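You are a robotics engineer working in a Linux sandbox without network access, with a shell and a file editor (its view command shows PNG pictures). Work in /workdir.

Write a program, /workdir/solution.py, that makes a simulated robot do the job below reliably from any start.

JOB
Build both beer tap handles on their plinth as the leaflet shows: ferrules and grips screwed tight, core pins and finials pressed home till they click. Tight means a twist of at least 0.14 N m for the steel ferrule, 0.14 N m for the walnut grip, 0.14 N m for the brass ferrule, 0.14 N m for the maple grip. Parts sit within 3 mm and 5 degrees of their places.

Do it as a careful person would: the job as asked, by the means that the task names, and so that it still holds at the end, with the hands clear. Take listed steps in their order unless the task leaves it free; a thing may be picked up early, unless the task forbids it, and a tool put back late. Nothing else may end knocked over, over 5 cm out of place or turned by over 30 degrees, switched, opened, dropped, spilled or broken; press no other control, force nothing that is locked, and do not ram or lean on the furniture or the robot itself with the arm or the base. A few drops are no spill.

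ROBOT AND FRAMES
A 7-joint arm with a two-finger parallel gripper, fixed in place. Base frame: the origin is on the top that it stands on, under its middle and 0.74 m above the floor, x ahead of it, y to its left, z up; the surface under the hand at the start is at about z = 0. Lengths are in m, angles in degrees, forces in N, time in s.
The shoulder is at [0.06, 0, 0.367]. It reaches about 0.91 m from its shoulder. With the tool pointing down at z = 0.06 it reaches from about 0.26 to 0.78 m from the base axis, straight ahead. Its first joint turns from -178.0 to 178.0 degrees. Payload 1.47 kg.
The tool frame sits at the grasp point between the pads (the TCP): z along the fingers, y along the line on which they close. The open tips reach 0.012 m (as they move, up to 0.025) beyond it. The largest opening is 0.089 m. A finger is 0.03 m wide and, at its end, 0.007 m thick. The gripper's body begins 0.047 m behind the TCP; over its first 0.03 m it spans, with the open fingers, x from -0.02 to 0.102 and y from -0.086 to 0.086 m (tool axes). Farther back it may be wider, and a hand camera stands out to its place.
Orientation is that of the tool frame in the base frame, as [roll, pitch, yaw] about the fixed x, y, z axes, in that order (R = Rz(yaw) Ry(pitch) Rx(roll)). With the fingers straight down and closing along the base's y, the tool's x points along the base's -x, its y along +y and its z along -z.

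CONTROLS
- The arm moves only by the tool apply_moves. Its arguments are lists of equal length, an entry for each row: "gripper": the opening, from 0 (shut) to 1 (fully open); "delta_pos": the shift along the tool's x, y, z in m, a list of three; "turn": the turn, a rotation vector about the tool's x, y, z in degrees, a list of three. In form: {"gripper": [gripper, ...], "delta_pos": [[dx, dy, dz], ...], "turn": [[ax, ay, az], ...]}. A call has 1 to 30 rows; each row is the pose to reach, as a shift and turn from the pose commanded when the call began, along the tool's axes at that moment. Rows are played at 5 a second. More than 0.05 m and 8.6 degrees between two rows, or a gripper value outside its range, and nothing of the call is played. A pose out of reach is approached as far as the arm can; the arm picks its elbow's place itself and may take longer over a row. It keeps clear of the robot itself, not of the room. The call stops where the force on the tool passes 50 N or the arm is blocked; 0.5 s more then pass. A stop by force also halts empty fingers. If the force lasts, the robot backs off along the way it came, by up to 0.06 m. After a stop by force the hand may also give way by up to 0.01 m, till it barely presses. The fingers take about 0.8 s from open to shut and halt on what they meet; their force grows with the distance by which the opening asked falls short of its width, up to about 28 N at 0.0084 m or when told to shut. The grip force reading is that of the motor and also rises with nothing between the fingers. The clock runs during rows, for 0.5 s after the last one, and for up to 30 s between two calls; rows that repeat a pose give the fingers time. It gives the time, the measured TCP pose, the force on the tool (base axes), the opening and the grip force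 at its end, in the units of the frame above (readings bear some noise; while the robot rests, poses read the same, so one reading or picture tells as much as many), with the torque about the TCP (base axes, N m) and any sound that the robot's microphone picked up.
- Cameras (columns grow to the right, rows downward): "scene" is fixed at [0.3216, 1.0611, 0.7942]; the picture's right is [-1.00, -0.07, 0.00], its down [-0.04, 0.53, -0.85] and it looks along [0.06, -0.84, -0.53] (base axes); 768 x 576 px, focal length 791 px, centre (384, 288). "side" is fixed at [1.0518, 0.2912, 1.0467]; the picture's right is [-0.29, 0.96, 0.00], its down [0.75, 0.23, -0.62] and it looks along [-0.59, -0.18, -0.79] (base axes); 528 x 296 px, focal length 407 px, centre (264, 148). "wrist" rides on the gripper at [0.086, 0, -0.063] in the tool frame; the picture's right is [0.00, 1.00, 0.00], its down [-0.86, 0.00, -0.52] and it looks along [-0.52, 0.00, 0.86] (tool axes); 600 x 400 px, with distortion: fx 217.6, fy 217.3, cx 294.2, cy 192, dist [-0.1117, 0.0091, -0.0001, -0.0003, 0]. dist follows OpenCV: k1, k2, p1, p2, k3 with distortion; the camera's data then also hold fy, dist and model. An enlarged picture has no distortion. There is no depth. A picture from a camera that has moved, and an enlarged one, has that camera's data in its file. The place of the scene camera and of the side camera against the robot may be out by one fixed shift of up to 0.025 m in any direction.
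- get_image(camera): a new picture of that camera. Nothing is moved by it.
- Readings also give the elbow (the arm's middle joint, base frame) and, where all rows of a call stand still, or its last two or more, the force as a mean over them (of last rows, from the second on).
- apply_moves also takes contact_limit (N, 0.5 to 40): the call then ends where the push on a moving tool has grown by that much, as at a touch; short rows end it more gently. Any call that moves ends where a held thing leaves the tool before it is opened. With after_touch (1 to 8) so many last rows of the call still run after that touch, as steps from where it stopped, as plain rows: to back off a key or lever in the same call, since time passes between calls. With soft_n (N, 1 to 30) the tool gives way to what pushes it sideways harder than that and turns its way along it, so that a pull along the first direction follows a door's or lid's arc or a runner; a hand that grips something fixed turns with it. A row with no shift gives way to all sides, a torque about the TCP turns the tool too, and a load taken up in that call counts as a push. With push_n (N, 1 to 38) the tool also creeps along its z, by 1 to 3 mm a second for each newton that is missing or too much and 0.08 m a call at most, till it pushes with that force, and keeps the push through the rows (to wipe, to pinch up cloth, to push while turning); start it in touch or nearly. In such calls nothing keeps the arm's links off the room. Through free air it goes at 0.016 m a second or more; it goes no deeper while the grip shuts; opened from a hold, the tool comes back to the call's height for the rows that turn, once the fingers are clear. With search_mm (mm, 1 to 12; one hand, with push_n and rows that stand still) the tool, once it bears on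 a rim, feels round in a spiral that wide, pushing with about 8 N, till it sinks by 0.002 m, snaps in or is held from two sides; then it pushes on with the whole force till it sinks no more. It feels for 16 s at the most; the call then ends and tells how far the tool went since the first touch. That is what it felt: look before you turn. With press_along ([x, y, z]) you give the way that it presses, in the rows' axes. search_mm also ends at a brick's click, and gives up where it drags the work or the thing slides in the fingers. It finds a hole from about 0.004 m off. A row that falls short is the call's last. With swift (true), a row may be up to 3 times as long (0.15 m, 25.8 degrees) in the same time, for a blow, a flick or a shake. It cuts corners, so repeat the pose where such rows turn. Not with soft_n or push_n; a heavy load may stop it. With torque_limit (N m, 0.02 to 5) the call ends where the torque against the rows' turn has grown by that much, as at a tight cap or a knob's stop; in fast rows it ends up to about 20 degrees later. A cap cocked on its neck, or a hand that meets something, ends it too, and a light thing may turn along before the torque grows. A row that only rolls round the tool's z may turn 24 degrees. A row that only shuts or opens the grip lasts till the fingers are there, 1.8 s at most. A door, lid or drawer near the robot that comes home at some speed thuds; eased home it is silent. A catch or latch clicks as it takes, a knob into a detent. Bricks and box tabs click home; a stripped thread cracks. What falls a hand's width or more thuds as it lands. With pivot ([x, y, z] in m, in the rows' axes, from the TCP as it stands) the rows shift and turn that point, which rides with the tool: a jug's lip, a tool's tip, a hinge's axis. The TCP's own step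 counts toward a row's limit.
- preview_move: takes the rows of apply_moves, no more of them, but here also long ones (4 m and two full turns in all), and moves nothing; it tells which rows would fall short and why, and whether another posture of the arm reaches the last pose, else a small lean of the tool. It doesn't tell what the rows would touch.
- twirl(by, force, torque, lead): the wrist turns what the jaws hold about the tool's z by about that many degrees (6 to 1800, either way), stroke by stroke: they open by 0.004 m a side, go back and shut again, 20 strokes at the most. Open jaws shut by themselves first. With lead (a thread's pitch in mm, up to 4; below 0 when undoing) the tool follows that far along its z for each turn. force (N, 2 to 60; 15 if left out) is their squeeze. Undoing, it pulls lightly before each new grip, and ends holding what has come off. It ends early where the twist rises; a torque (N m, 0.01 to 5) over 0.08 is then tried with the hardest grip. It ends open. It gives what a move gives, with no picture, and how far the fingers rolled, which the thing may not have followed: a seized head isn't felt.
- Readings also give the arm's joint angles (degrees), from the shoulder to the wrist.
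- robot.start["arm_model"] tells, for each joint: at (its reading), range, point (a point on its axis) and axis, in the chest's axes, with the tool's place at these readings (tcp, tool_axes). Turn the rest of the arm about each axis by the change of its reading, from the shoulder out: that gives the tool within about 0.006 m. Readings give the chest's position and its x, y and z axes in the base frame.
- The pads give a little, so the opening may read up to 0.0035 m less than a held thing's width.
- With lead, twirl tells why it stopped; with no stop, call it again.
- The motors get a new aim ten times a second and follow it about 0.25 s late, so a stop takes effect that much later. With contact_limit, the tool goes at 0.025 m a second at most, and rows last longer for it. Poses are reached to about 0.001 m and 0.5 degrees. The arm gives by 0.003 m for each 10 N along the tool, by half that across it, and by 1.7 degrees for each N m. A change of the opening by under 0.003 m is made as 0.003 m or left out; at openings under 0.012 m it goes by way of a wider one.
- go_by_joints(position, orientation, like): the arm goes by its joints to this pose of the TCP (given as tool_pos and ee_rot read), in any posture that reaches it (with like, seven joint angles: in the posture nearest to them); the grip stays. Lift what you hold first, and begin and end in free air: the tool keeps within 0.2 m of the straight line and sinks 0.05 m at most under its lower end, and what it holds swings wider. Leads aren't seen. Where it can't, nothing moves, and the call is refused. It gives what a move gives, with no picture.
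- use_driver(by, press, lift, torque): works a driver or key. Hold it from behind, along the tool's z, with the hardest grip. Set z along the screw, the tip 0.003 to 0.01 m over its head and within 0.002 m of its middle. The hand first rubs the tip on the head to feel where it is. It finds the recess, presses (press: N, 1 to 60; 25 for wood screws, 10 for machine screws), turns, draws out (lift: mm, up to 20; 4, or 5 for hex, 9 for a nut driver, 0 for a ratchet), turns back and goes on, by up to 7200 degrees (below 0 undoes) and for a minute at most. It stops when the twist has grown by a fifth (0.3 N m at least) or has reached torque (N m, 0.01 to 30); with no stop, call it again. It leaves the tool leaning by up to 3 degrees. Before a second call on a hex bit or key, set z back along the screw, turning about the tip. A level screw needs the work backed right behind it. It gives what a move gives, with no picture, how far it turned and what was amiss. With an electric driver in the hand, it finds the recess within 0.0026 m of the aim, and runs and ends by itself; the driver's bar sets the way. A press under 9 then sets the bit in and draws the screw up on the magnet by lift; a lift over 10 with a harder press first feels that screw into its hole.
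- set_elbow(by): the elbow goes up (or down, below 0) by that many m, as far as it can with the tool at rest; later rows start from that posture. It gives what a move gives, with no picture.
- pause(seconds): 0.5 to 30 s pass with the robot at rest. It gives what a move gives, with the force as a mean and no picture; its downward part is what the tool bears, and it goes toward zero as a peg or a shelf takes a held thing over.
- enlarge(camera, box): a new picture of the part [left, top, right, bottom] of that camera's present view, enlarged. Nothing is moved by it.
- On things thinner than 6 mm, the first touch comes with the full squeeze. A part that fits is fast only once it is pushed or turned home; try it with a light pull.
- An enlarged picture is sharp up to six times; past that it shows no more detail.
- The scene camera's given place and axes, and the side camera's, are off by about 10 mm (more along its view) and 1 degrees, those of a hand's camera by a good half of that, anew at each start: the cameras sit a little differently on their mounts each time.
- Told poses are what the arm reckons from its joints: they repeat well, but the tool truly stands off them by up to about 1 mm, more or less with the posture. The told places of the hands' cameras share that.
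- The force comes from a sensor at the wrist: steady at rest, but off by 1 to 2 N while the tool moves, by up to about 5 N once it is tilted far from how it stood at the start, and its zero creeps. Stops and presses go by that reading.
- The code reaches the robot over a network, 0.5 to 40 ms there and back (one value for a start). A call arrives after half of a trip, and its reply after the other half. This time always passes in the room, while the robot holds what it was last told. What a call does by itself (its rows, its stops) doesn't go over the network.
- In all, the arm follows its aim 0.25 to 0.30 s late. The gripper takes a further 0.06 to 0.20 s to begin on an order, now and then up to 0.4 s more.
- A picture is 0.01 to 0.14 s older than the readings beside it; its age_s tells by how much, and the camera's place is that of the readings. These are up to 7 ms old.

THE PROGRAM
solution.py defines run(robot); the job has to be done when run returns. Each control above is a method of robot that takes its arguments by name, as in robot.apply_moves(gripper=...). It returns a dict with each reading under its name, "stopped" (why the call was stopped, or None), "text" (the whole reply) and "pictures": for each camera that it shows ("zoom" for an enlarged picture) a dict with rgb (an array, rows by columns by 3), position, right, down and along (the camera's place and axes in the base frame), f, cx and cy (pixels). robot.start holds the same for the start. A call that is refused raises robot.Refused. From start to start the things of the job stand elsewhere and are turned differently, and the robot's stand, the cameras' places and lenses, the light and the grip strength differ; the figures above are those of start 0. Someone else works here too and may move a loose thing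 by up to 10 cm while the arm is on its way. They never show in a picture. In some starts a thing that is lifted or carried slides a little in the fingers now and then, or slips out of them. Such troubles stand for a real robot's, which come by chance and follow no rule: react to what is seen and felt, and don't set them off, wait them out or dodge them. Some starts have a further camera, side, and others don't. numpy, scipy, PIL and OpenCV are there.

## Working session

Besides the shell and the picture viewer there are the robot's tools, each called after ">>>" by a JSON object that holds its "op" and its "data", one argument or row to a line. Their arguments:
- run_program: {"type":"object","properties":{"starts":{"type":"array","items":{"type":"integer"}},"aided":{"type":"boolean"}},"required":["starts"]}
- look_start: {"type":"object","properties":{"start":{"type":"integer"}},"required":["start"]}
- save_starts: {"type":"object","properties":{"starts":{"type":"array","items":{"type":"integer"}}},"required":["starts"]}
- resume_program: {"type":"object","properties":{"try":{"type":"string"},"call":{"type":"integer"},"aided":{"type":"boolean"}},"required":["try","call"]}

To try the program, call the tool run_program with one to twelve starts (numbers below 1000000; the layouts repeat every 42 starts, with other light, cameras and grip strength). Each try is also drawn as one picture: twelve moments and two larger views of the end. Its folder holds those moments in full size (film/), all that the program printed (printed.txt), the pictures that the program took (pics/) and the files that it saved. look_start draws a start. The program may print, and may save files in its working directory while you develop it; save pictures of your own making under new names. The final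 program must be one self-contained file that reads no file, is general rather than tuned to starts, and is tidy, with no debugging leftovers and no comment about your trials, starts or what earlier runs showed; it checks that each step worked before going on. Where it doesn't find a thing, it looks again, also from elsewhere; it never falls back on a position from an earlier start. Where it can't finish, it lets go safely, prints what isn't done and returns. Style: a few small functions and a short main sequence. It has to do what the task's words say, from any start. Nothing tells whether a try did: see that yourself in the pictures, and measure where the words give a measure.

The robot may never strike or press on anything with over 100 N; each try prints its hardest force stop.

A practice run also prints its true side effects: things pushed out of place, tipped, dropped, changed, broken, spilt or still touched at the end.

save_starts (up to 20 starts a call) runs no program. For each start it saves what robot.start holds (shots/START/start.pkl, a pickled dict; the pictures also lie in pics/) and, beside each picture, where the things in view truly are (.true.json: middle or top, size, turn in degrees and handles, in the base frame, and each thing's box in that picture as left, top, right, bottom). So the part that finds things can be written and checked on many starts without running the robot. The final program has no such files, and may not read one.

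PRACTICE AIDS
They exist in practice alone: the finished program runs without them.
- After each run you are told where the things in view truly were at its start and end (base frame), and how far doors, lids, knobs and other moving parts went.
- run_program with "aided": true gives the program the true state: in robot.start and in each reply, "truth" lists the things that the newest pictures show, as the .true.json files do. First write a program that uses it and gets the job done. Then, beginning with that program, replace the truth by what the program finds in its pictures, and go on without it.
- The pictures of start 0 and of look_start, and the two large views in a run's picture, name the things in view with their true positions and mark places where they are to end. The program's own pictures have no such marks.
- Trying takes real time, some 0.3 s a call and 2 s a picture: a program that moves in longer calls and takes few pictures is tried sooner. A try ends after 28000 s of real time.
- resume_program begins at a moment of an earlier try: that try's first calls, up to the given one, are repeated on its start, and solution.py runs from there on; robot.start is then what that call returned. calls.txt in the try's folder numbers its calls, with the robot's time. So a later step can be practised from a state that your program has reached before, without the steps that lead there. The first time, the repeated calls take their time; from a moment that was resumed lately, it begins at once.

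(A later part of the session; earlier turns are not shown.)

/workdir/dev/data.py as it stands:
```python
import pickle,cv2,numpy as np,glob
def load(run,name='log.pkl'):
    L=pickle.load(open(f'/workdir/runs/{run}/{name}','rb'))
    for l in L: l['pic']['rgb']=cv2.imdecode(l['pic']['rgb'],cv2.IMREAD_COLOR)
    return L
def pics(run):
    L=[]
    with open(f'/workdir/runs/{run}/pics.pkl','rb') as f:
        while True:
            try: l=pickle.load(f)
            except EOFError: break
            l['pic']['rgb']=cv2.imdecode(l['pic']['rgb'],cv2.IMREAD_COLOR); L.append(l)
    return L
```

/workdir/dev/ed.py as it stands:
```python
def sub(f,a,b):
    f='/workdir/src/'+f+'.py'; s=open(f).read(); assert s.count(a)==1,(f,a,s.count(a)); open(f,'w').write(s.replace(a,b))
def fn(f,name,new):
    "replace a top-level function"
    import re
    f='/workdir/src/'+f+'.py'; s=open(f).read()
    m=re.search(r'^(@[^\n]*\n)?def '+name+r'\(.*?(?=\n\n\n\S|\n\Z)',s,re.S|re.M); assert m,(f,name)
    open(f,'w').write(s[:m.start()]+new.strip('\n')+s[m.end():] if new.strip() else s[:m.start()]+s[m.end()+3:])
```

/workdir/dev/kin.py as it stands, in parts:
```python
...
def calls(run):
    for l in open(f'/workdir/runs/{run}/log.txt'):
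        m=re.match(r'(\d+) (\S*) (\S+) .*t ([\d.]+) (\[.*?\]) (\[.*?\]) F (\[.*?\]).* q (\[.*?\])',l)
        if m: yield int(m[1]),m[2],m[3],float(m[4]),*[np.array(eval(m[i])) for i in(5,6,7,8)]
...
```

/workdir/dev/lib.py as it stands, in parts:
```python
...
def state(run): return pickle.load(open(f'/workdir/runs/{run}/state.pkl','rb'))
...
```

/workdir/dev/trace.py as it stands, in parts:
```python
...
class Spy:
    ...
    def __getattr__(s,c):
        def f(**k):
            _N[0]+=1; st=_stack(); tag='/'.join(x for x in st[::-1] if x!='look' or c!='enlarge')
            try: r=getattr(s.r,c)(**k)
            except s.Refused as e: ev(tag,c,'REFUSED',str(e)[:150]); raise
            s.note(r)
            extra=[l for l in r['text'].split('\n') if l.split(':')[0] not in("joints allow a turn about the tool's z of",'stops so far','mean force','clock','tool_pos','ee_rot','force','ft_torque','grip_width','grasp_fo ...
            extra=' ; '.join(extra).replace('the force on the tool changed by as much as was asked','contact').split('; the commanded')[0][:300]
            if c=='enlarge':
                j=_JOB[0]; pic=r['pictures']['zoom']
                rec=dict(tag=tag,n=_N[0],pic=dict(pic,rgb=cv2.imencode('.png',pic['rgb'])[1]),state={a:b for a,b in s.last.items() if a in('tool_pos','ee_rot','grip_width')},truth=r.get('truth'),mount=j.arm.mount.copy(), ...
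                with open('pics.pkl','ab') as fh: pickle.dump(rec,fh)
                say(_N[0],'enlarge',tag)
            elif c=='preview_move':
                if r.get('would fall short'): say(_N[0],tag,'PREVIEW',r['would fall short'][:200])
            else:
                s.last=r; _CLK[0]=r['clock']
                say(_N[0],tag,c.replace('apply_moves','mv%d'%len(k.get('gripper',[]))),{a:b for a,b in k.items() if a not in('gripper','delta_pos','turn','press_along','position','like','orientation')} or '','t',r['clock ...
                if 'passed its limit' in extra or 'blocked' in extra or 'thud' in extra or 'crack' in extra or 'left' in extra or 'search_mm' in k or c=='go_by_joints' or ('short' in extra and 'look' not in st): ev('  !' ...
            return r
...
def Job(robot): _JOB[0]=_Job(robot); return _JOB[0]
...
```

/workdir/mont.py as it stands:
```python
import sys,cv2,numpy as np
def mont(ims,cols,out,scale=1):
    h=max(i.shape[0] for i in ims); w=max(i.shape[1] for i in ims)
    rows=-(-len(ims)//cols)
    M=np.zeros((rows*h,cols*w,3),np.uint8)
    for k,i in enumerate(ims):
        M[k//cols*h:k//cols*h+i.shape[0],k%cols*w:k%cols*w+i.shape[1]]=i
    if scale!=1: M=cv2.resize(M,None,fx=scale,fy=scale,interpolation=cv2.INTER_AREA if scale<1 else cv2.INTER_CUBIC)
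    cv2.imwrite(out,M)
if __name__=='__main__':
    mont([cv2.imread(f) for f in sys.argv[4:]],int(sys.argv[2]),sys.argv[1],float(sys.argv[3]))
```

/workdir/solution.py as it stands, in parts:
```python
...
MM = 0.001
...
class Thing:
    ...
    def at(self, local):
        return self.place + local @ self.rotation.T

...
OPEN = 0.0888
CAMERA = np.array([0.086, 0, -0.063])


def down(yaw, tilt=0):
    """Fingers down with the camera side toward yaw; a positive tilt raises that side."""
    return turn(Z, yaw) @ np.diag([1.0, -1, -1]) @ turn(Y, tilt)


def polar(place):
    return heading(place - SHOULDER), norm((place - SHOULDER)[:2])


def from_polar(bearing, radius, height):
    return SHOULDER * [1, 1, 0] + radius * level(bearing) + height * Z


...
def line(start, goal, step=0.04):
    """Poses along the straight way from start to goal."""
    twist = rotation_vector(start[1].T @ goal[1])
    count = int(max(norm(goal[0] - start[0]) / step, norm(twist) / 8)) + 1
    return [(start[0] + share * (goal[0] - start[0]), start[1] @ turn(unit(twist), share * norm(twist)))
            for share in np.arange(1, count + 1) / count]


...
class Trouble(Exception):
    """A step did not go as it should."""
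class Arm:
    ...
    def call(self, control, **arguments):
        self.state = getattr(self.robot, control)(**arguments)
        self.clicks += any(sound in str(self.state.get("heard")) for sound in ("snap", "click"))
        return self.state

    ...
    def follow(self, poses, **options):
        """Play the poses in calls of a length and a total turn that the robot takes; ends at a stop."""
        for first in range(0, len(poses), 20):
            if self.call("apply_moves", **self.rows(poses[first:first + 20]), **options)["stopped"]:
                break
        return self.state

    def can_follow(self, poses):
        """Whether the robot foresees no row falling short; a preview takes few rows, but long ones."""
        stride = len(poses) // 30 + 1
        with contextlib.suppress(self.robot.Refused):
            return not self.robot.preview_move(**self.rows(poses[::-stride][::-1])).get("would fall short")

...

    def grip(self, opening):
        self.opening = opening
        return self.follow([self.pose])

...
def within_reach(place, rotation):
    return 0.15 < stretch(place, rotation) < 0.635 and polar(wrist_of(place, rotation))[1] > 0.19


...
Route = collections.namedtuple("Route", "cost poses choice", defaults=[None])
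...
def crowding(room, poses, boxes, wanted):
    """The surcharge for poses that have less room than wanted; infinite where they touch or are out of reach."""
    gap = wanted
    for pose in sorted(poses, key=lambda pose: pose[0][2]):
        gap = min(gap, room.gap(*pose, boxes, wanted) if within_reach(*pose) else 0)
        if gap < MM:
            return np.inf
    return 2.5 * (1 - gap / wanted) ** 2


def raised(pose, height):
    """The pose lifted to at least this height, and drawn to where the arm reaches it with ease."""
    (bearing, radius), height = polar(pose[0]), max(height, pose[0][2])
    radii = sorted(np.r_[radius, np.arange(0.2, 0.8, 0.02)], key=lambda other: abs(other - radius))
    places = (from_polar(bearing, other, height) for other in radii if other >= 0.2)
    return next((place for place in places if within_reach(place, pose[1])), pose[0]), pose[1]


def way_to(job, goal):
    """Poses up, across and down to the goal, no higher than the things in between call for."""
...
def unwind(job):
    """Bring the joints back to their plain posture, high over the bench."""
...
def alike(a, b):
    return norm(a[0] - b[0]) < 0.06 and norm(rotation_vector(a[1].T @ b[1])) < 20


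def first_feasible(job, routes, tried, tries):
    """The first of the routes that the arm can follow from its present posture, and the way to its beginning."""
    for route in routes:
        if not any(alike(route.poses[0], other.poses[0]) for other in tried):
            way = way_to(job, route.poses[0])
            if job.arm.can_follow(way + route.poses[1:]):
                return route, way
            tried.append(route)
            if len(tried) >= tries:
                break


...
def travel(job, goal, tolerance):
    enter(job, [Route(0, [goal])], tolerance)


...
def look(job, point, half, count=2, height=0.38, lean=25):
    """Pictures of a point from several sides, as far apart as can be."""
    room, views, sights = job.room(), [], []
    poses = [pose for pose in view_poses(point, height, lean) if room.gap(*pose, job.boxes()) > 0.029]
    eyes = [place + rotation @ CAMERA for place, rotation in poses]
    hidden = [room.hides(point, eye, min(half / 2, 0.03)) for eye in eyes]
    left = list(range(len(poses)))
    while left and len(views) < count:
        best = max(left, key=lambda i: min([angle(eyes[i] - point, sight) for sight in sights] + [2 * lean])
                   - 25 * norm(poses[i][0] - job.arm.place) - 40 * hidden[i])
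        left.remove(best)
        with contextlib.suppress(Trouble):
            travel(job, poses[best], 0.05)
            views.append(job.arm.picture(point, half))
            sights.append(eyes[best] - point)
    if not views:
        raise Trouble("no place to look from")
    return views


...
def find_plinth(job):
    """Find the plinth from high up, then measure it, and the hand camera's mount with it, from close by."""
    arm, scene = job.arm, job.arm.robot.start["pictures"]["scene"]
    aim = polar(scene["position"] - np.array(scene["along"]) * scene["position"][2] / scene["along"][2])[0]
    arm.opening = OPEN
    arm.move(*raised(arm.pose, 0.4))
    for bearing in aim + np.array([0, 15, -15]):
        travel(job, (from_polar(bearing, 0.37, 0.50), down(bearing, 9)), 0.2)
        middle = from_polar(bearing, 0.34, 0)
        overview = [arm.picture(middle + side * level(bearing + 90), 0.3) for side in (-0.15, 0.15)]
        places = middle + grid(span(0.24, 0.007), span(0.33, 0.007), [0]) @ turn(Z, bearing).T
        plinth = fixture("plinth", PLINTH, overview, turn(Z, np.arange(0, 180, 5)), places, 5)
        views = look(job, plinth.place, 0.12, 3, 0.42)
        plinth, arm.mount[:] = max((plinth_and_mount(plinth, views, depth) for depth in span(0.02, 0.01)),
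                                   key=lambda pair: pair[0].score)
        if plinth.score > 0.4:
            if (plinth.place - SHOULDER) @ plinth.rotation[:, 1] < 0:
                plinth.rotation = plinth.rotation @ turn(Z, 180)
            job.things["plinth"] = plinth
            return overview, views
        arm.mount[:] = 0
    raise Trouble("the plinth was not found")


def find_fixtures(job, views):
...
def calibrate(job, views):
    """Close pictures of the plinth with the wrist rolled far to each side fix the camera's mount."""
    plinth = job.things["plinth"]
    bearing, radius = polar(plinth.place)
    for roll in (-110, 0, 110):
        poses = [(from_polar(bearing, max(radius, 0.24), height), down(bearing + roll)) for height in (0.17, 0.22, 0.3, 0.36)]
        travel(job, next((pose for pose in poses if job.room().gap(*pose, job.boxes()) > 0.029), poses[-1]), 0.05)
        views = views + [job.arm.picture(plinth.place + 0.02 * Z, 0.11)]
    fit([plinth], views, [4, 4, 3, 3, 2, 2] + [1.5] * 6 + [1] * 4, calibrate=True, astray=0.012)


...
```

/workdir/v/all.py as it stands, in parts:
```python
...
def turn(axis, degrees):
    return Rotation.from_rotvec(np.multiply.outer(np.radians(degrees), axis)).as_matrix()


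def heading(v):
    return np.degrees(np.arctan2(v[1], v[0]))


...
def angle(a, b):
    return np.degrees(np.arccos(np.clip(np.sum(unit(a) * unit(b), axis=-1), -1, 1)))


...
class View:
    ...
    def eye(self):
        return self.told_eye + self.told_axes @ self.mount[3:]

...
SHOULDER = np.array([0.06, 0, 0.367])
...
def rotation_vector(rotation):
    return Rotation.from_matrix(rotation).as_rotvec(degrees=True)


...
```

```bash
cd /workdir && grep -n "go_by_joints\|set_elbow" runs/*/log.txt | cut -c1-330 | head -20; sed -n 1,30p runs/017_start9/log.txt | cut -c1-250; python3 -c "
import pickle
s=pickle.load(open('shots/0/start.pkl','rb'));print(s.keys());print(s['arm_model']);print(s['text'])"
```

```text
runs/011_start9/log.txt:3:3 go_by_joints {'position': [0.48, 0.0, 0.36], 'orientation': [180.0, 0.0, 0.0], 'like': [0, 0, 0, 110, 0, 70, 0]} t 158.5 [0.4798, 0.0004, 0.3599] [-180.0, 0.0, 0.1] F [0.1, 0.4, -0.3] T [-0.06, 0.02, 0.01] q [3, -11, -2, 123, 0, 68, 0] w 0.0449 0.0 | 
runs/013_start5/log.txt:90:107 go_by_joints {'position': [0.47503587393339225, -0.17391153885911453, 0.42], 'orientation': [180, 0, -22.735035386025192], 'like': [-22.735035386025192, 0, 0, 105, 0, 75, 0]} t 120.6 [0.4752, -0.1744, 0.4201] [180.0, 0.0, -22.7] F [-0.2, 0.2, 0.1] Tz -0.01 q [-22, -6, -1, 108, 0, 78, 0] w 0.0889 | 
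runs/014_start0/log.txt:5:5 go_by_joints {'position': [0.5018337455116109, 0.0853401507332926, 0.42], 'orientation': [180, 0, 10.93205466282574], 'like': [10.93205466282574, 0, 0, 105, 0, 75, 0]} t 9.3 [0.5018, 0.0856, 0.4198] [179.9, 0.1, 11.0] F [0.0, -0.3, 0.0] Tz 0.02 q [11, -6, 0, 108, 0, 78, 0] w 0.0888 | 
runs/014_start28/log.txt:13:14 go_by_joints {'position': [0.464918377227991, -0.19631889308737052, 0.42], 'orientation': [180, 0, -25.865764638618888], 'like': [-25.865764638618888, 0, 0, 105, 0, 75, 0]} t 18.0 [0.465, -0.1964, 0.4195] [179.9, -0.1, -25.9] F [-0.3, 0.0, 0.0] Tz 0.01 q [-25, -6, -1, 108, 0, 78, 0] w 0.0887 | 
runs/014_start6/log.txt:5:5 go_by_joints {'position': [0.4809052247021339, 0.15918163153594736, 0.42], 'orientation': [180, 0, 20.716055358686628], 'like': [20.716055358686628, 0, 0, 105, 0, 75, 0]} t 8.6 [0.481, 0.1596, 0.4202] [180.0, 0.1, 20.9] F [0.1, -0.4, -0.3] Tz 0.0 q [22, -6, -2, 108, 0, 78, 0] w 0.0888 | 
runs/015_start15/log.txt:120:163 go_by_joints {'position': [0.42413832982318844, 0.2643922781655675, 0.42], 'orientation': [180, 0, 35.98251920420004], 'like': [35.98251920420004, 0, 0, 105, 0, 75, 0]} t 173.3 [0.4238, 0.2641, 0.4197] [179.8, -0.1, 35.9] F [0.4, -0.3, 0.3] Tz -0.01 q [41, -6, -5, 108, -1, 78, 1] w 0.0888 | 
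runs/015_start15/log.txt:124:167 go_by_joints {'position': [0.42413832982318844, 0.2643922781655675, 0.42], 'orientation': [180, 0, 35.98251920420004], 'like': [35.98251920420004, 0, 0, 105, 0, 75, 0]} t 175.8 [0.4246, 0.2645, 0.42] [-179.7, -0.1, 36.0] F [0.2, -0.1, 0.4] Tz -0.01 q [41, -6, -5, 108, 0, 78, 0] w 0.0888 | 
runs/016_start0/log.txt:5:5 go_by_joints {'position': [0.5018523766624593, 0.08524363458778701, 0.42], 'orientation': [180, 0, 10.91953897964007], 'like': [10.91953897964007, 0, 0, 105, 0, 75, 0]} t 9.3 [0.5014, 0.0849, 0.4199] [-180.0, -0.1, 11.1] F [0.0, -0.1, 0.2] Tz 0.01 q [12, -6, -1, 108, 0, 78, 0] w 0.0888 | 
runs/016_start0/log.txt:50:69 go_by_joints {'position': [0.48846318011133677, -0.13754745831486748, 0.42], 'orientation': [180, 0, -17.797936772480963], 'like': [-17.797936772480963, 0, 0, 105, 0, 75, 0]} t 84.5 [0.4889, -0.1377, 0.4201] [-179.8, 0.2, -17.8] F [0.0, 0.3, 0.4] Tz 0.02 q [-23, -6, 5, 108, 1, 78, 0] w 0.0888 | 
runs/016_start28/log.txt:102:137 go_by_joints {'position': [0.2955120646917261, -0.3834502150014265, 0.42], 'orientation': [180, 0, -58.442085598552254], 'like': [-58.442085598552254, 0, 0, 105, 0, 75, 0]} t 152.4 [0.2955, -0.3833, 0.4197] [179.8, 0.1, -58.4] F [-0.2, 0.1, 0.0] Tz 0.01 q [-65, -6, 6, 108, 0, 78, 0] w 0.0887 | 
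runs/016_start29/log.txt:38:51 go_by_joints {'position': [0.5093149091934704, -0.024821611077112025, 0.42], 'orientation': [180, 0, -3.161990471738367], 'like': [-3.161990471738367, 0, 0, 105, 0, 75, 0]} t 64.8 [0.5088, -0.0251, 0.4196] [-179.9, 0.1, -3.2] F [0.2, -0.2, 0.2] Tz 0.01 q [-4, -6, 1, 108, 0, 78, 0] w 0.0887 | 
runs/016_start6/log.txt:5:5 go_by_joints {'position': [0.4809772381529242, 0.158991084520913, 0.42], 'orientation': [180, 0, 20.69011934016729], 'like': [20.69011934016729, 0, 0, 105, 0, 75, 0]} t 8.7 [0.4805, 0.1592, 0.42] [180.0, 0.2, 20.8] F [-0.1, -0.2, -0.3] Tz 0.0 q [24, -6, -3, 108, 0, 78, 0] w 0.0888 | 
runs/016_start7/log.txt:57:79 go_by_joints {'position': [0.42368688320003894, 0.26501292607765625, 0.42], 'orientation': [180, 0, 36.08023633922224], 'like': [36.08023633922224, 0, 0, 105, 0, 75, 0]} t 85.7 [0.4237, 0.265, 0.4203] [-179.9, -0.2, 36.2] F [-0.1, -0.4, 0.2] Tz 0.0 q [30, -6, 6, 108, 1, 78, -1] w 0.0887 | 
runs/016_start7/log.txt:61:83 go_by_joints {'position': [0.42368688320003894, 0.26501292607765625, 0.42], 'orientation': [180, 0, 36.08023633922224], 'like': [36.08023633922224, 0, 0, 105, 0, 75, 0]} t 88.1 [0.4236, 0.265, 0.4203] [-179.9, -0.2, 36.2] F [0.1, -0.4, 0.2] Tz 0.0 q [30, -6, 6, 108, 1, 78, -1] w 0.0887 | 
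runs/016_start7/log.txt:65:87 go_by_joints {'position': [0.42368688320003894, 0.26501292607765625, 0.42], 'orientation': [180, 0, 36.08023633922224], 'like': [36.08023633922224, 0, 0, 105, 0, 75, 0]} t 90.5 [0.4236, 0.265, 0.4203] [-179.9, -0.2, 36.2] F [0.0, -0.4, 0.2] Tz 0.0 q [30, -6, 6, 108, 1, 78, -1] w 0.0887 | 
runs/017_start0/log.txt:5:5 find_plinth/unwind go_by_joints  t 9.3 [0.5015, 0.0853, 0.4202] [179.9, -0.1, 11.1] F [0.1, -0.4, 0.1] Tz 0.01 q [11, -6, 0, 108, 0, 78, 0] w 0.0888 | 
runs/017_start0/log.txt:6:##   ! find_plinth/unwind go_by_joints  
runs/017_start0/log.txt:51:69 survey_views/look/unwind go_by_joints  t 85.2 [0.4884, -0.1375, 0.4199] [-179.9, -0.1, -17.7] F [-0.1, 0.1, 0.3] Tz 0.01 q [-17, -6, -1, 108, 0, 78, 0] w 0.0888 | 
runs/017_start0/log.txt:52:##   ! survey_views/look/unwind go_by_joints  
runs/017_start0/log.txt:236:301 take/inspect/look/unwind go_by_joints  t 501.8 [0.4885, -0.138, 0.4202] [-179.8, -0.1, -17.8] F [0.3, 0.6, 0.2] Tz 0.0 q [-16, -6, -2, 108, 0, 78, 0] w 0.0411 | 
1 find_plinth mv2  t 1.0 [0.4712, 0.0127, 0.4001] [180.0, 0.1, 180.0] F [0.0, -0.2, 0.1] Tz 0.0 q [83, -39, -62, 117, -34, 85, -149] w 0.0887 | 
2 find_plinth PREVIEW row 14, 15, 16 (row 14: the arm would meet the robot's body; short by 0.005 m and 126.0 degrees; another posture of the arm reaches the last pose)
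3 find_plinth/unwind mv20  t 5.6 [0.5015, 0.0131, 0.4158] [-179.8, 0.2, 40.4] F [-0.1, 0.0, -0.1] Tz 0.01 q [59, -12, -52, 110, -10, 78, -30] w 0.0887 | 
4 find_plinth/unwind mv7  t 7.6 [0.51, 0.0142, 0.4195] [179.9, -0.2, 1.9] F [-0.1, 0.1, -0.2] Tz 0.01 q [53, -9, -47, 108, -7, 78, 6] w 0.0887 | 
5 find_plinth/unwind go_by_joints  t 9.4 [0.5099, 0.0141, 0.4196] [-180.0, 0.1, 2.0] F [-0.1, 0.0, 0.2] Tz 0.01 q [2, -6, 0, 108, 0, 78, 0] w 0.0887 | 
##   ! find_plinth/unwind go_by_joints  
7 find_plinth mv10  t 12.0 [0.4066, -0.126, 0.5001] [-179.8, -9.2, -20.0] F [0.7, -0.1, 0.0] Tz 0.01 q [-8, -28, -8, 117, -4, 82, 4] w 0.0887 | 
8 enlarge find_plinth
9 enlarge find_plinth
11 find_plinth/look mv8  t 18.1 [0.4461, -0.1457, 0.3645] [179.6, 5.1, -21.0] F [-0.4, 0.0, 0.1] Tz 0.0 q [-8, -8, -12, 118, -2, 75, 2] w 0.0887 | 
12 enlarge find_plinth
14 find_plinth/look mv14  t 21.5 [0.2873, 0.12, 0.3601] [-179.9, 1.0, 28.0] F [0.0, -0.1, -0.1] Tz 0.01 q [16, -45, 9, 148, 6, 78, -7] w 0.0887 | 
15 enlarge find_plinth
17 find_plinth/look mv14  t 25.0 [0.2382, -0.1853, 0.3605] [179.8, 1.4, -46.1] F [0.1, 0.2, 0.2] Tz 0.01 q [-24, -46, -16, 147, -12, 79, 13] w 0.0887 | 
18 enlarge find_plinth
20 calibrate mv14  t 32.4 [0.3779, -0.0534, 0.169] [179.8, -0.1, -119.5] F [-0.1, 0.4, 0.0] Tz 0.0 q [-26, -11, 17, 158, 6, 33, 106] w 0.0887 | 
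21 enlarge calibrate
23 calibrate mv18  t 36.6 [0.3787, -0.0547, 0.1697] [-180.0, 0.2, -9.8] F [0.1, -0.3, 0.2] Tz 0.0 q [-12, -10, 3, 158, 1, 32, -1] w 0.0887 | 
24 enlarge calibrate
26 calibrate mv18  t 40.9 [0.3783, -0.0537, 0.1701] [179.4, -0.1, 100.4] F [0.1, 0.2, -0.1] Tz 0.0 q [1, -11, -11, 159, -4, 32, -108] w 0.0887 | 
27 enlarge calibrate
## studs {'brass': array([ 0.3417, -0.0912,  0.    ]), 'steel': array([ 0.4153, -0.0177,  0.    ])} mount [-0.004   0.0044 -0.0004  0.0007 -0.0008  0.0019]
29 survey_views/look mv17  t 45.5 [0.4226, 0.0929, 0.3653] [-180.0, -16.0, 14.2] F [1.4, 0.3, 0.0] Tz 0.0 q [-4, -34, 16, 145, 12, 52, -10] w 0.0887 | 
30 enlarge survey_views
32 survey_views/look mv12  t 48.6 [0.3732, 0.3562, 0.383] [179.7, -2.4, 48.9] F [0.0, 0.0, 0.2] Tz 0.0 q [10, -4, 38, 111, 2, 69, -2] w 0.0887 | 
33 enlarge survey_views
35 survey_views/look mv9  t 51.1 [0.5267, 0.2718, 0.394] [-179.8, 4.9, 30.2] F [-0.3, -0.3, 0.3] Tz 0.0 q [4, 19, 33, 84, -10, 85, 6] w 0.0887 | 
36 enlarge survey_views
38 survey_views/look mv7  t 53.2 [0.5523, 0.2003, 0.3725] [179.8, -10.7, 22.2] F [0.7, 0.4, -0.2] Tz 0.0 q [-6, 3, 29, 110, -2, 57, 1] w 0.0887 | 
39 enlarge survey_views
dict_keys(['stopped', 'text', 'clock', 'tool_pos', 'ee_rot', 'force', 'ft_torque', 'grip_width', 'grasp_force', 'joint angles', 'elbow', 'chest position', 'chest axes', 'pictures', 'arm_model'])
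{'at': [85.69, -48.71, -59.27, 134.16, -41.03, 79.37, -133.03], 'range': [[-175.0, 175.0], [-116.0, 118.0], [-175.0, 175.0], [-3.0, 181.0], [-175.0, 175.0], [-95.0, 178.0], [-175.0, 175.0]], 'point': [[0.06, 0.0, 0.0], [0.06, 0.0, 0.0], [0.0434, -0.2195, 0.1934], [0.0898, -0.2053, 0.2135], [0.3646, 0.0132, 0.2079], [0.3646, 0.0132, 0.2079], [0.4166, 0.0687, 0.1109]], 'axis': [[0.0, 0.0, 1.0], [-0.9972, 0.0752, 0.0], [-0.0565, -0.7493, 0.6599], [-0.4669, 0.604, 0.6459], [0.6725, 0.7168, -0.1842], [-0.7291, 0.6844, 0.0008], [-0.0004, 0.0008, -1.0]], 'slides': [False, False, False, False, False, False, False], 'tcp': [0.4165, 0.0688, -0.0389], 'tool_axes': [[-1.0, 0.0027, 0.0004], [0.0027, 1.0, 0.0008], [-0.0004, 0.0008, -1.0]]}
clock: 0.0
tool_pos: [0.4168, 0.0687, 0.328]
ee_rot: [180.0, 0.0, 179.8]
force: [0.0, 0.0, 0.0]
ft_torque: [0.0, 0.0, 0.0]
grip_width: 0.0888
grasp_force: 0.0
joint angles: [85.7, -48.7, -59.3, 134.2, -41.0, 79.4, -133.0]
elbow: [0.0901, -0.2051, 0.5811]
chest position: [0.0001, -0.0001, 0.367]
chest axes: [[1.0, -0.0002, 0.0], [0.0002, 1.0, 0.0], [0.0, 0.0, 1.0]]
```

```bash
cd /workdir && cat > dev/t_elbow.py <<'EOF'

def run(robot):
    job=Job(Spy(robot)); arm=job.arm
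    def sw():
        return np.round(arm.joints).astype(int).tolist(), arm.state['elbow'], arm.state['clock'], arm.state['tool_pos']
    unwind(job)
    P=[(28,.27,.39,-4,0),(67,.25,.39,-5,0),(12,.36,.29,20,0),(-1,.59,.32,-5,0),(-73,.32,.31,4,0),(-3,.45,.29,27,0),(-58,.31,.32,-4,0),(-70,.25,.15,-15,130),(-75,.49,.1,65,30),(40,.45,.1,60,30),(0,.3,.08,0,0),(30,.28,.08,15,-20),(-30,.7,.1,0,100)]
    for b,r,z,t,roll in P:
        way=way_to(job,(from_polar(b,r,z),down(b+roll,t)))
        print('goal',b,r,z,t,roll,len(way),arm.can_follow(way))
        arm.follow(way); print('  ',sw(),arm.state['stopped'])
        try:
            s=arm.call('set_elbow',by=0.3); print('  e',sw(),s['stopped'],[l for l in s['text'].split('\n') if 'elbow' in l and not l.startswith('elbow:')])
        except robot.Refused as e: print('refused',e)
EOF
cat src/[a-z]_*.py dev/trace.py dev/t_elbow.py > solution.py
```

```text
(no output)
```

>>> {"op": "run_program", "data": {
  "starts": [9],
  "aided": true
}}

```text
start 9: the program ran to its end; ended at 82 s after 48 calls; force stops 1, the hardest at 50 N; side effects: none; picture: runs/018_start9/film.png
truly, at the start (base frame, m): red collar middle [0.622, 0.19, 0.006], turned 120.0 degrees; white collar middle [0.523, 0.136, 0.02], turned -128.0 degrees; wooden barrel middle [0.367, 0.117, 0.021], turned -123.0 degrees; black collar middle [0.275, -0.218, 0.019], turned -142.0 degrees; blue collar middle [0.454, -0.116, 0.006], turned -14.0 degrees; wooden hop cone middle [0.407, -0.199, 0.021], turned -60.0 degrees; steel ferrule middle [0.301, 0.132, 0.013], turned 9.0 degrees; walnut grip middle [0.314, 0.007, 0.016], turned 40.0 degrees; steel core pin middle [0.605, 0.039, 0.063], turned 45.0 degrees; steel finial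 middle [0.504, 0.276, 0.015], turned -56.0 degrees; brass ferrule middle [0.087, -0.261, 0.013], turned 48.0 degrees; maple grip middle [0.213, -0.343, 0.016], turned 178.0 degrees; brass core pin middle [0.287, -0.289, 0.063], turned 36.0 degrees; brass finial middle [0.262, 0.016, 0.016], turned 116.0 degrees; barrel handle rack middle [0.535, 0.108, 0.02], turned -135.0 degrees; tap handle leaflet middle [0.578, -0.231, 0.133], turned -133.0 degrees
truly, at the end (base frame, m): red collar middle [0.56, 0.352, 0.006], turned 93.0 degrees; white collar middle [0.431, 0.405, 0.02], turned -149.0 degrees; wooden barrel middle [0.367, 0.117, 0.021], turned -123.0 degrees; black collar middle [0.311, -0.192, 0.018], turned -78.0 degrees; blue collar middle [0.454, -0.115, 0.006], turned -13.0 degrees; wooden hop cone middle [0.412, -0.195, 0.021], turned -68.0 degrees; steel ferrule middle [0.301, 0.132, 0.013], turned 9.0 degrees; walnut grip middle [0.314, 0.007, 0.016], turned 40.0 degrees; steel core pin middle [0.464, 0.317, 0.063], turned 23.0 degrees; steel finial middle [0.537, 0.373, 0.015], turned 62.0 degrees; brass ferrule middle [0.087, -0.261, 0.013], turned 48.0 degrees; maple grip middle [0.482, -0.2, 0.016], turned -19.0 degrees; brass core pin middle [0.374, -0.223, 0.063], turned 84.0 degrees; brass finial middle [0.262, 0.016, 0.016], turned 116.0 degrees; hop handle rack middle [0.277, -0.235, 0.02], turned -83.0 degrees
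True
   ([1, 29, -3, 78, 1, 78, -1], [0.2471, 0.0011, 0.598], 22.7, [0.6503, -0.0102, 0.3191]) None
  e ([1, 29, -3, 78, 1, 78, -1], [0.2471, 0.0011, 0.598], 23.5, [0.6503, -0.01, 0.3194]) None []
goal -73 0.32 0.31 4 0 24 True
   ([-42, -36, -28, 150, -19, 61, 16], [-0.0568, 0.0739, 0.63], 29.5, [0.1536, -0.306, 0.3093]) None
  e ([-47, -35, -23, 150, -16, 60, 13], [-0.0431, 0.0809, 0.6338], 30.5, [0.1534, -0.3062, 0.3096]) None []
goal -3 0.45 0.29 27 0 19 True
   ([-2, -15, -1, 150, -1, 18, 0], [0.0351, -0.0002, 0.664], 34.9, [0.5091, -0.0228, 0.2885]) None
  e ([-2, -15, -1, 150, -1, 18, 0], [0.0351, -0.0002, 0.664], 35.7, [0.509, -0.023, 0.2887]) None []
goal -58 0.31 0.32 -4 0 16 True
   ([-35, -30, -20, 144, -10, 69, 10], [-0.0363, 0.0449, 0.6449], 39.5, [0.2238, -0.2622, 0.3189]) None
  e ([-35, -30, -20, 144, -10, 69, 10], [-0.0363, 0.0449, 0.6449], 40.4, [0.224, -0.2622, 0.3188]) None []
goal -70 0.25 0.15 -15 130 21 True
   ([-34, -30, -41, 175, -63, 35, -77], [-0.0551, 0.0349, 0.639], 45.7, [0.1451, -0.2358, 0.1499]) None
  e ([-42, -28, -32, 176, -57, 31, -81], [-0.0322, 0.045, 0.6468], 46.7, [0.1453, -0.2356, 0.15]) None []
goal -75 0.49 0.1 65 30 26 True
   ([-148, 72, 42, 143, -41, -40, -54], [-0.1683, -0.1839, 0.419], 53.8, [0.1874, -0.4728, 0.0995]) None
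  e ([-111, 57, 10, 136, -52, -65, -17], [-0.0271, -0.259, 0.484], 55.3, [0.1874, -0.4736, 0.1001]) None []
goal 40 0.45 0.1 60 30 29 True
   ([-31, 62, 38, 150, -41, -43, -48], [0.315, -0.114, 0.4691], 63.1, [0.4047, 0.2886, 0.1022]) None
  e ([-10, 53, 20, 146, -50, -56, -27], [0.3229, -0.0271, 0.5029], 64.3, [0.4057, 0.2888, 0.1027]) None []
goal 0 0.3 0.08 0 0 21 True
   ([-70, 18, 57, 159, -54, 19, 39], [0.1421, -0.0959, 0.637], 70.4, [0.3604, -0.0003, 0.0806]) None
  e ([-62, 14, 51, 160, -46, 16, 33], [0.1448, -0.0742, 0.6431], 71.4, [0.3599, -0.0006, 0.0802]) None []
goal 30 0.28 0.08 15 -20 8 True
   ([-138, -11, 160, 155, -136, 0, 150], [0.1489, 0.058, 0.645], 74.2, [0.3021, 0.1402, 0.0793]) None
  e ([-137, -11, 160, 155, -136, 0, 149], [0.1489, 0.058, 0.645], 75.0, [0.3024, 0.14, 0.0792]) None []
goal -30 0.7 0.1 0 100 26 False
   ([-175, -52, 147, 86, 32, 49, -99], [0.3189, -0.0069, 0.5138], 81.0, [0.6521, -0.2225, 0.1085]) stopped in row 3: the force on the tool passed its limit at 50 N (the readings are from after the stop); the commanded pose is now the measured one
  e ([-175, -52, 147, 86, 32, 49, -99], [0.3189, -0.0069, 0.5138], 81.8, [0.6526, -0.2218, 0.1091]) None []
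```

```bash
cd /workdir && cat runs/018_start9/printed.txt | cut -c1-200 | head -16; grep -n "set_elbow" runs/018_start9/log.txt | cut -c1-260
```

```text
goal 28 0.27 0.39 -4 0 11 True
   ([16, -38, 9, 139, 5, 83, -6], [-0.079, -0.0312, 0.6291], 11.2, [0.299, 0.1265, 0.3894]) None
  e ([16, -38, 9, 139, 5, 83, -6], [-0.0782, -0.031, 0.6289], 12.1, [0.2993, 0.1264, 0.3895]) None []
goal 67 0.25 0.39 -5 0 10 True
   ([36, -46, 21, 140, 14, 88, -17], [-0.092, -0.0889, 0.6071], 14.7, [0.1575, 0.2296, 0.3903]) None
  e ([43, -44, 17, 140, 11, 87, -13], [-0.074, -0.102, 0.6132], 15.7, [0.1577, 0.2304, 0.3903]) None []
goal 12 0.36 0.29 20 0 14 True
   ([10, -33, 2, 160, 2, 32, -2], [-0.055, -0.0181, 0.641], 19.0, [0.4119, 0.0748, 0.2897]) None
  e ([10, -33, 2, 160, 2, 32, -2], [-0.055, -0.0181, 0.641], 19.9, [0.4118, 0.075, 0.2898]) None []
goal -1 0.59 0.32 -5 0 11 True
   ([1, 29, -3, 78, 1, 78, -1], [0.2471, 0.0011, 0.598], 22.7, [0.6503, -0.0102, 0.3191]) None
  e ([1, 29, -3, 78, 1, 78, -1], [0.2471, 0.0011, 0.598], 23.5, [0.6503, -0.01, 0.3194]) None []
goal -73 0.32 0.31 4 0 24 True
   ([-42, -36, -28, 150, -19, 61, 16], [-0.0568, 0.0739, 0.63], 29.5, [0.1536, -0.306, 0.3093]) None
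  e ([-47, -35, -23, 150, -16, 60, 13], [-0.0431, 0.0809, 0.6338], 30.5, [0.1534, -0.3062, 0.3096]) None []
goal -3 0.45 0.29 27 0 19 True
6:6  set_elbow {'by': 0.3} t 12.1 [0.2993, 0.1264, 0.3895] [180.0, 4.1, 27.9] F [-0.1, 0.0, 0.2] Tz 0.01 q [16, -38, 9, 139, 5, 83, -6] w 0.0887 | out of reach, approached as far as the arm can: row 1
8:9  set_elbow {'by': 0.3} t 15.7 [0.1577, 0.2304, 0.3903] [179.9, 4.9, 67.0] F [-0.3, -0.3, 0.3] Tz 0.01 q [43, -44, 17, 140, 11, 87, -13] w 0.0887 | out of reach, approached as far as the arm can: row 1
10:12  set_elbow {'by': 0.3} t 19.9 [0.4118, 0.075, 0.2898] [-179.9, -20.3, 12.0] F [1.1, 0.3, -0.5] Tz 0.0 q [10, -33, 2, 160, 2, 32, -2] w 0.0887 | out of reach, approached as far as the arm can: row 1
12:15  set_elbow {'by': 0.3} t 23.5 [0.6503, -0.01, 0.3194] [180.0, 5.3, -1.2] F [-0.3, -0.1, 0.1] Tz 0.0 q [1, 29, -3, 78, 1, 78, -1] w 0.0887 | out of reach, approached as far as the arm can: row 1
15:19  set_elbow {'by': 0.3} t 30.5 [0.1534, -0.3062, 0.3096] [-180.0, -4.1, -72.9] F [0.1, -0.3, 0.2] Tz 0.01 q [-47, -35, -23, 150, -16, 60, 13] w 0.0887 | out of reach, approached as far as the arm can: row 1
17:22  set_elbow {'by': 0.3} t 35.7 [0.509, -0.023, 0.2887] [179.8, -26.7, -2.7] F [1.8, -0.2, 0.2] Tz 0.01 q [-2, -15, -1, 150, -1, 18, 0] w 0.0887 | out of reach, approached as far as the arm can: row 1
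19:25  set_elbow {'by': 0.3} t 40.4 [0.224, -0.2622, 0.3188] [-179.8, 3.9, -58.0] F [0.2, 0.2, -0.1] Tz 0.0 q [-35, -30, -20, 144, -10, 69, 10] w 0.0887 | out of reach, approached as far as the arm can: row 1
22:29  set_elbow {'by': 0.3} t 46.7 [0.1453, -0.2356, 0.15] [180.0, 15.0, 59.8] F [0.0, -1.1, 0.5] Tz -0.01 q [-42, -28, -32, 176, -57, 31, -81] w 0.0887 | out of reach, approached as far as the arm can: row 1
25:33  set_elbow {'by': 0.3} t 55.3 [0.1874, -0.4736, 0.1001] [179.3, -65.3, -44.4] F [3.4, -4.0, 0.7] Tz 0.09 q [-111, 57, 10, 136, -52, -65, -17] w 0.0887 | out of reach, approached as far as the arm can: row 1
28:37  set_elbow {'by': 0.3} t 64.3 [0.4057, 0.2888, 0.1027] [-179.0, -60.3, 69.1] F [1.0, 0.9, -0.1] Tz 0.07 q [-10, 53, 20, 146, -50, -56, -27] w 0.0887 | out of reach, approached as far as the arm can: row 1
31:41  set_elbow {'by': 0.3} t 71.4 [0.3599, -0.0006, 0.0802] [-179.9, 0.0, 0.0] F [0.4, -0.2, 0.4] Tz 0.0 q [-62, 14, 51, 160, -46, 16, 33] w 0.0887 | out of reach, approached as far as the arm can: row 1
33:44  set_elbow {'by': 0.3} t 75.0 [0.3024, 0.14, 0.0792] [179.8, -15.1, 10.1] F [0.9, 0.4, 0.3] Tz 0.0 q [-137, -11, 160, 155, -136, 0, 149] w 0.0887 | out of reach, approached as far as the arm can: row 1
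38:48  set_elbow {'by': 0.3} t 81.8 [0.6526, -0.2218, 0.1091] [177.8, 0.9, 60.7] F [0.1, -0.3, 0.0] Tz 0.01 q [-175, -52, 147, 86, 32, 49, -99] w 0.0887 | out of reach, approached as far as the arm can: row 1
```

```bash
cd /workdir && cp -r src src_old2 && cat > v/ik.py <<'EOF'
UPPER_ARM, FOREARM, HAND = np.array([[0.0525, 0, 0.293], [-0.0775, 0, 0.3425], [-0.076, 0, 0.2468]])
ROLLS = np.arange(-170, 171, 2.0)
UNROLLED = turn(Z, 180 - ROLLS)


def tool_pose(joints):
    first, second, third, fourth, fifth, sixth, seventh = turn(np.array([Z, Y, Z, Y, Z, Y, Z]), np.diag(joints))
EOF
cat > dev/k2.py <<'EOF'
from lib import *
import kin
LINKS = np.array([[0, 0, 0], [0, 0, 0], [0.0525, 0, 0.293], [-0.0775, 0, 0.3425], [0, 0, 0], [-0.076, 0, 0.2468], [0, 0, 0]])
ROLLS = np.arange(-170, 171, 2.0)
UNROLLED = turn(Z, 180 - ROLLS)

def tool_pose(joints):
    place, rotation = SHOULDER, np.eye(3)
    for axis, degrees, link in zip(itertools.cycle((Z, Y)), joints, LINKS):
        rotation = rotation @ turn(axis, degrees)
        place = place + rotation @ link
    return place, rotation @ turn(Z, 180)

def posture(place, rotation):
    """Joint angles for a pose, with the elbow on top and the forearm rolled as little as may be; None if there are none."""
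    hands = rotation @ UNROLLED
    wrist = place - hands @ LINKS[5] - SHOULDER
    upper, fore = (complex(link[2], link[0]) for link in LINKS[2:4])
    reach = wrist[:, 2] + 1j * norm(wrist[:, :2], axis=1)
    cosine = (abs(reach) ** 2 - abs(upper) ** 2 - abs(fore) ** 2) / abs(2 * upper * fore)
    elbow = np.arccos(np.clip(cosine, -1, 1)) + np.angle(upper / fore)
    shoulder, elbow = np.degrees([np.angle(reach / (upper + fore * np.exp(1j * elbow))), elbow])
    bearing = heading(wrist.T)
    rest = (turn(Z, bearing) @ turn(Y, shoulder + elbow)).transpose(0, 2, 1) @ hands
    twist, bend = np.degrees(np.arctan2([-rest[:, 0, 1], -rest[:, 2, 0]], [rest[:, 1, 1], rest[:, 2, 2]]))
    misfit = np.where((cosine < 0.96) & (elbow < 178) & (bend > -90), abs(rest[:, 2, 1]), np.inf)
    best = np.argmin(misfit + (twist / 400) ** 2)
    if misfit[best] < 0.08:
        return np.array([bearing, shoulder, 0 * ROLLS, elbow, twist, bend, ROLLS])[:, best]
if __name__=='__main__':
    C=list(kin.calls('017_start9'))+list(kin.calls('017_start0'))
    E=[];Q=[];none=0;t=time.time()
    for c in C:
        p,R=tool_pose(c[-1]); R0=Rotation.from_euler('xyz',c[5],degrees=True).as_matrix()
        q=posture(c[4],R0)
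        if q is None: none+=1; print('none',c[:3],c[4],c[5],c[-1]); continue
        p2,R2=tool_pose(q)
        E.append([norm(p-c[4]),norm(rotation_vector(R.T@R0)),norm(p2-c[4]),norm(rotation_vector(R2.T@R0))]); Q.append(q)
    print(np.percentile(E,[50,99,100],axis=0),none,len(C),(time.time()-t)/len(C)); print(np.percentile(Q,[0,1,50,99,100],axis=0))
EOF
python3 dev/k2.py
```

```text
none (1, 'find_plinth', 'mv2') [0.4712 0.0127 0.4001] [180.    0.1 180. ] [  83  -39  -62  117  -34   85 -149]
none (294, 'set_down', 'mv4') [0.4542 0.2361 0.0464] [179.7 -64.8  31.3] [ 155  -92 -138  141  -16  -84  -64]
none (295, 'set_down', 'mv1') [0.4544 0.2369 0.0461] [179.8 -64.8  31.2] [ 154  -93 -137  141  -16  -84  -66]
none (296, 'set_down', 'mv11') [0.4551 0.2372 0.0249] [179.8 -64.8  31.3] [ 155  -96 -139  137  -19  -83  -65]
none (297, 'set_down/let_go', 'mv1') [0.4551 0.2372 0.0249] [179.8 -64.8  31.3] [ 155  -96 -139  137  -19  -83  -65]
none (298, 'set_down/let_go', 'mv4') [0.4548 0.237  0.0854] [179.8 -64.8  31.3] [ 152  -88 -132  146  -11  -84  -67]
[[0.0036 0.6937 0.0006 0.2262]
 [0.0085 1.3981 0.0029 0.9856]
 [0.0096 1.7763 0.0142 3.1521]] 6 1068 0.0004176220643832889
[[-110.7795  -44.1623    0.       47.8426  -88.7217  -87.1052 -170.    ]
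 [-105.9728  -43.7679    0.       57.238   -54.2826  -75.9814 -106.34  ]
 [ -14.8689   -9.578     0.      140.2664   -0.0089   63.951     0.    ]
 [  67.5209   67.9765    0.      169.8065   57.6951   86.3286  133.12  ]
 [  77.8371   70.9545    0.      172.8676   72.5399   97.14    170.    ]]
```

```bash
cd /workdir && cat > v/e1.py <<'EOF'
import sys; sys.path.insert(0,'dev')
from ed import *
fn('e_arm','arc','''
def tool_pose(joints):
    place, rotation = SHOULDER, np.eye(3)
    for axis, degrees, link in zip(itertools.cycle((Z, Y)), joints, LINKS):
        rotation = rotation @ turn(axis, degrees)
        place = place + rotation @ link
    return place, rotation @ turn(Z, 180)


def posture(place, rotation, twisted=0):
    """Joint angles for a pose, with the elbow on top and the forearm's twist near twisted; None if there are none."""
    hands = rotation @ UNROLLED
    wrist = place - hands @ LINKS[5] - SHOULDER
    upper, fore = (complex(link[2], link[0]) for link in LINKS[2:4])
    reach, bearing = wrist[:, 2] + 1j * norm(wrist[:, :2], axis=1), heading(wrist.T)
    cosine = (abs(reach) ** 2 - abs(upper) ** 2 - abs(fore) ** 2) / abs(2 * upper * fore)
    elbow = np.arccos(np.clip(cosine, -1, 1)) + np.angle(upper / fore)
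    shoulder, elbow = np.degrees([np.angle(reach / (upper + fore * np.exp(1j * elbow))), elbow])
    rest = (turn(Z, bearing) @ turn(Y, shoulder + elbow)).transpose(0, 2, 1) @ hands
    twist, bend = np.degrees(np.arctan2([-rest[:, 0, 1], -rest[:, 2, 0]], [rest[:, 1, 1], rest[:, 2, 2]]))
    misfit = abs(rest[:, 2, 1])
    fine = (misfit < 0.05) & (cosine < 0.96) & (elbow < 178) & (abs(twist) < 165) & (bend > -85)
    if fine.any():
        costs = misfit + ((twist - twisted) / 400) ** 2 + 10 * ~fine
        return np.array([bearing, shoulder, 0 * ROLLS, elbow, twist, bend, ROLLS])[:, costs.argmin()]
''')
sub('e_arm','''CAMERA = np.array([0.086, 0, -0.063])
''','''CAMERA = np.array([0.086, 0, -0.063])
LINKS = np.array([[0, 0, 0], [0, 0, 0], [0.0525, 0, 0.293], [-0.0775, 0, 0.3425], [0, 0, 0], [-0.076, 0, 0.2468], [0, 0, 0]])
ROLLS = np.arange(-168, 169, 2.0)
UNROLLED = turn(Z, 180 - ROLLS)
''')
sub('e_arm','''    def grip(self, opening):''','''    def swing(self, pose, joints):
        angles = Rotation.from_matrix(pose[1]).as_euler("xyz", degrees=True)
        return self.call("go_by_joints", position=pose[0].tolist(), orientation=angles.tolist(), like=joints.tolist())

    def grip(self, opening):''')
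sub('g_travel','''        gap = min(gap, room.gap(*pose, boxes, wanted) if within_reach(*pose) else 0)
        if gap < MM:
''','''        gap = min(gap, room.gap(*pose, boxes, wanted) if within_reach(*pose) else 0)
        if gap < MM or posture(*pose) is None:
''')
fn('g_travel','way_to','''
def way_to(job, poses):
    """Rows up, joint angles to swing to, and rows down to the first pose; no higher than the things between call for."""
    room, boxes, arm, ways = job.room(), job.boxes(), job.arm, []
    deepest = posture(*min(poses, key=lambda pose: pose[0][2]))
    for height in np.arange(0.11, 0.46, 0.03) if deepest is not None else ():
        first, last = raised(arm.pose, height), raised(poses[0], height)
        start, end = posture(*first, arm.joints[4]), posture(*last, deepest[4])
        if end is not None:
            start = np.array(arm.joints) if start is None else start
            across = np.linspace(start, end, int(norm((end - start) * [2, 2, 1, 2, 1, 1, 0.5]) / 8) + 2)
            up, downward = line(arm.pose, first), [last] + line(last, poses[0])
            gap = min(min(room.gap(*tool_pose(joints), boxes) for joints in across),
                      min(room.gap(*pose, boxes) for pose in up + downward) + 0.027)
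            ways.append((round(gap, 3), -height, up, end, downward))
            if gap > 0.029:
                break
    if ways and max(ways)[0] > 0.005:
        return max(ways)[2:]
''')
fn('g_travel','unwind','')
fn('g_travel','first_feasible','''
def go_to(job, poses):
    """Go to the first of the poses if the arm can reach all of them; returns whether it did."""
    arm, way = job.arm, way_to(job, poses)
    if way is None:
        return False
    up, joints, downward = way
    if norm(up[-1][0] - arm.place) > MM:
        arm.follow(up)
    try:
        arm.swing(downward[0], joints)
    except arm.robot.Refused:
        return False
    if len(poses) > 1 and not arm.can_follow(downward + poses[1:]):
        return False
    if not arm.state["stopped"] and norm(poses[0][0] - arm.place) > 2 * MM:
        arm.follow(downward[1:])
    if arm.state["stopped"]:
        raise Trouble("stopped on the way: " + arm.state["stopped"])
    return norm(arm.place - poses[0][0]) < 0.004
''')
fn('g_travel','enter','''
def enter(job, routes):
    """Go to the beginning of the first route that the arm can follow, and return that route."""
    tried = []
    for route in routes:
        if not any(alike(route.poses[0], pose) for pose in tried):
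            if go_to(job, route.poses):
                return route
            tried.append(route.poses[0])
            if len(tried) > 12:
                break
    raise Trouble("no way to get the hand there")
''')
fn('g_travel','travel','')
sub('g_travel','''        with contextlib.suppress(Trouble):
            travel(job, poses[best], 0.05)
            views''','''        if go_to(job, [poses[best]]):
            views''')
sub('h_find','travel(job, (from_polar(bearing, 0.37, 0.50), down(bearing, 9)), 0.2)','go_to(job, [(from_polar(bearing, 0.37, 0.50), down(bearing, 9))])')
sub('h_find','''        travel(job, next((pose for pose in poses if job.room().gap(*pose, job.boxes()) > 0.029), poses[-1]), 0.05)
''','''        enter(job, [Route(0, [pose]) for pose in poses if job.room().gap(*pose, job.boxes()) > 0.029])
''')
EOF
python3 v/e1.py && cat > dev/t_elbow.py <<'EOF'

def run(robot):
    job=Job(Spy(robot)); arm=job.arm; _JOB[0]=job
    overview, views = find_plinth(job)
    find_fixtures(job, overview + views)
    def sw():
        return np.round(arm.joints).astype(int).tolist(), arm.state['clock'], arm.state['tool_pos']
    P=[(28,.27,.39,-4,0),(67,.25,.39,-5,0),(12,.36,.29,20,0),(-1,.59,.32,-5,0),(-73,.32,.31,4,0),(-70,.25,.2,-15,130),(-75,.49,.15,65,30),(50,.45,.15,60,30),(50,.40,.13,65,30),(30,.28,.15,15,-20),(30,.7,.2,0,100)]
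    for b,r,z,t,roll in P:
        pose=(from_polar(b,r,z),down(b+roll,t))
        t0=time.process_time()
        print('goal',b,r,z,t,roll,go_to(job,[pose]),np.round(posture(*pose)).astype(int).tolist(),sw(),round(time.process_time()-t0,2))
    # does the swing see the leaflet?
    L=job.things['leaflet']
    a,b=[L.at(np.array([x,0,0.2])) for x in (-0.3,0.3)]
    for p in (a,b):
        p[2]=.16
    pa,pb=[(p,down(polar(p)[0])) for p in (a,b)]
    print(go_to(job,[pa]),sw())
    try: print(arm.swing(pb,posture(*pb))['text'])
    except robot.Refused as e: print('refused',e)
EOF
cat src/[a-z]_*.py dev/trace.py dev/t_elbow.py > solution.py; sed -i "s/if 'passed its limit' in extra or 'blocked' in extra or 'thud' in extra or 'crack' in extra or 'left' in extra or 'search_mm' in k or c=='go_by_joints' or/if 'passed its limit' in extra or 'blocked' in extra or 'thud' in extra or 'crack' in extra or 'left' in extra or 'leant' in extra or 'search_mm' in k or/" dev/trace.py; cat src/[a-z]_*.py dev/trace.py dev/t_elbow.py > solution.py
```

```text
(no output)
```

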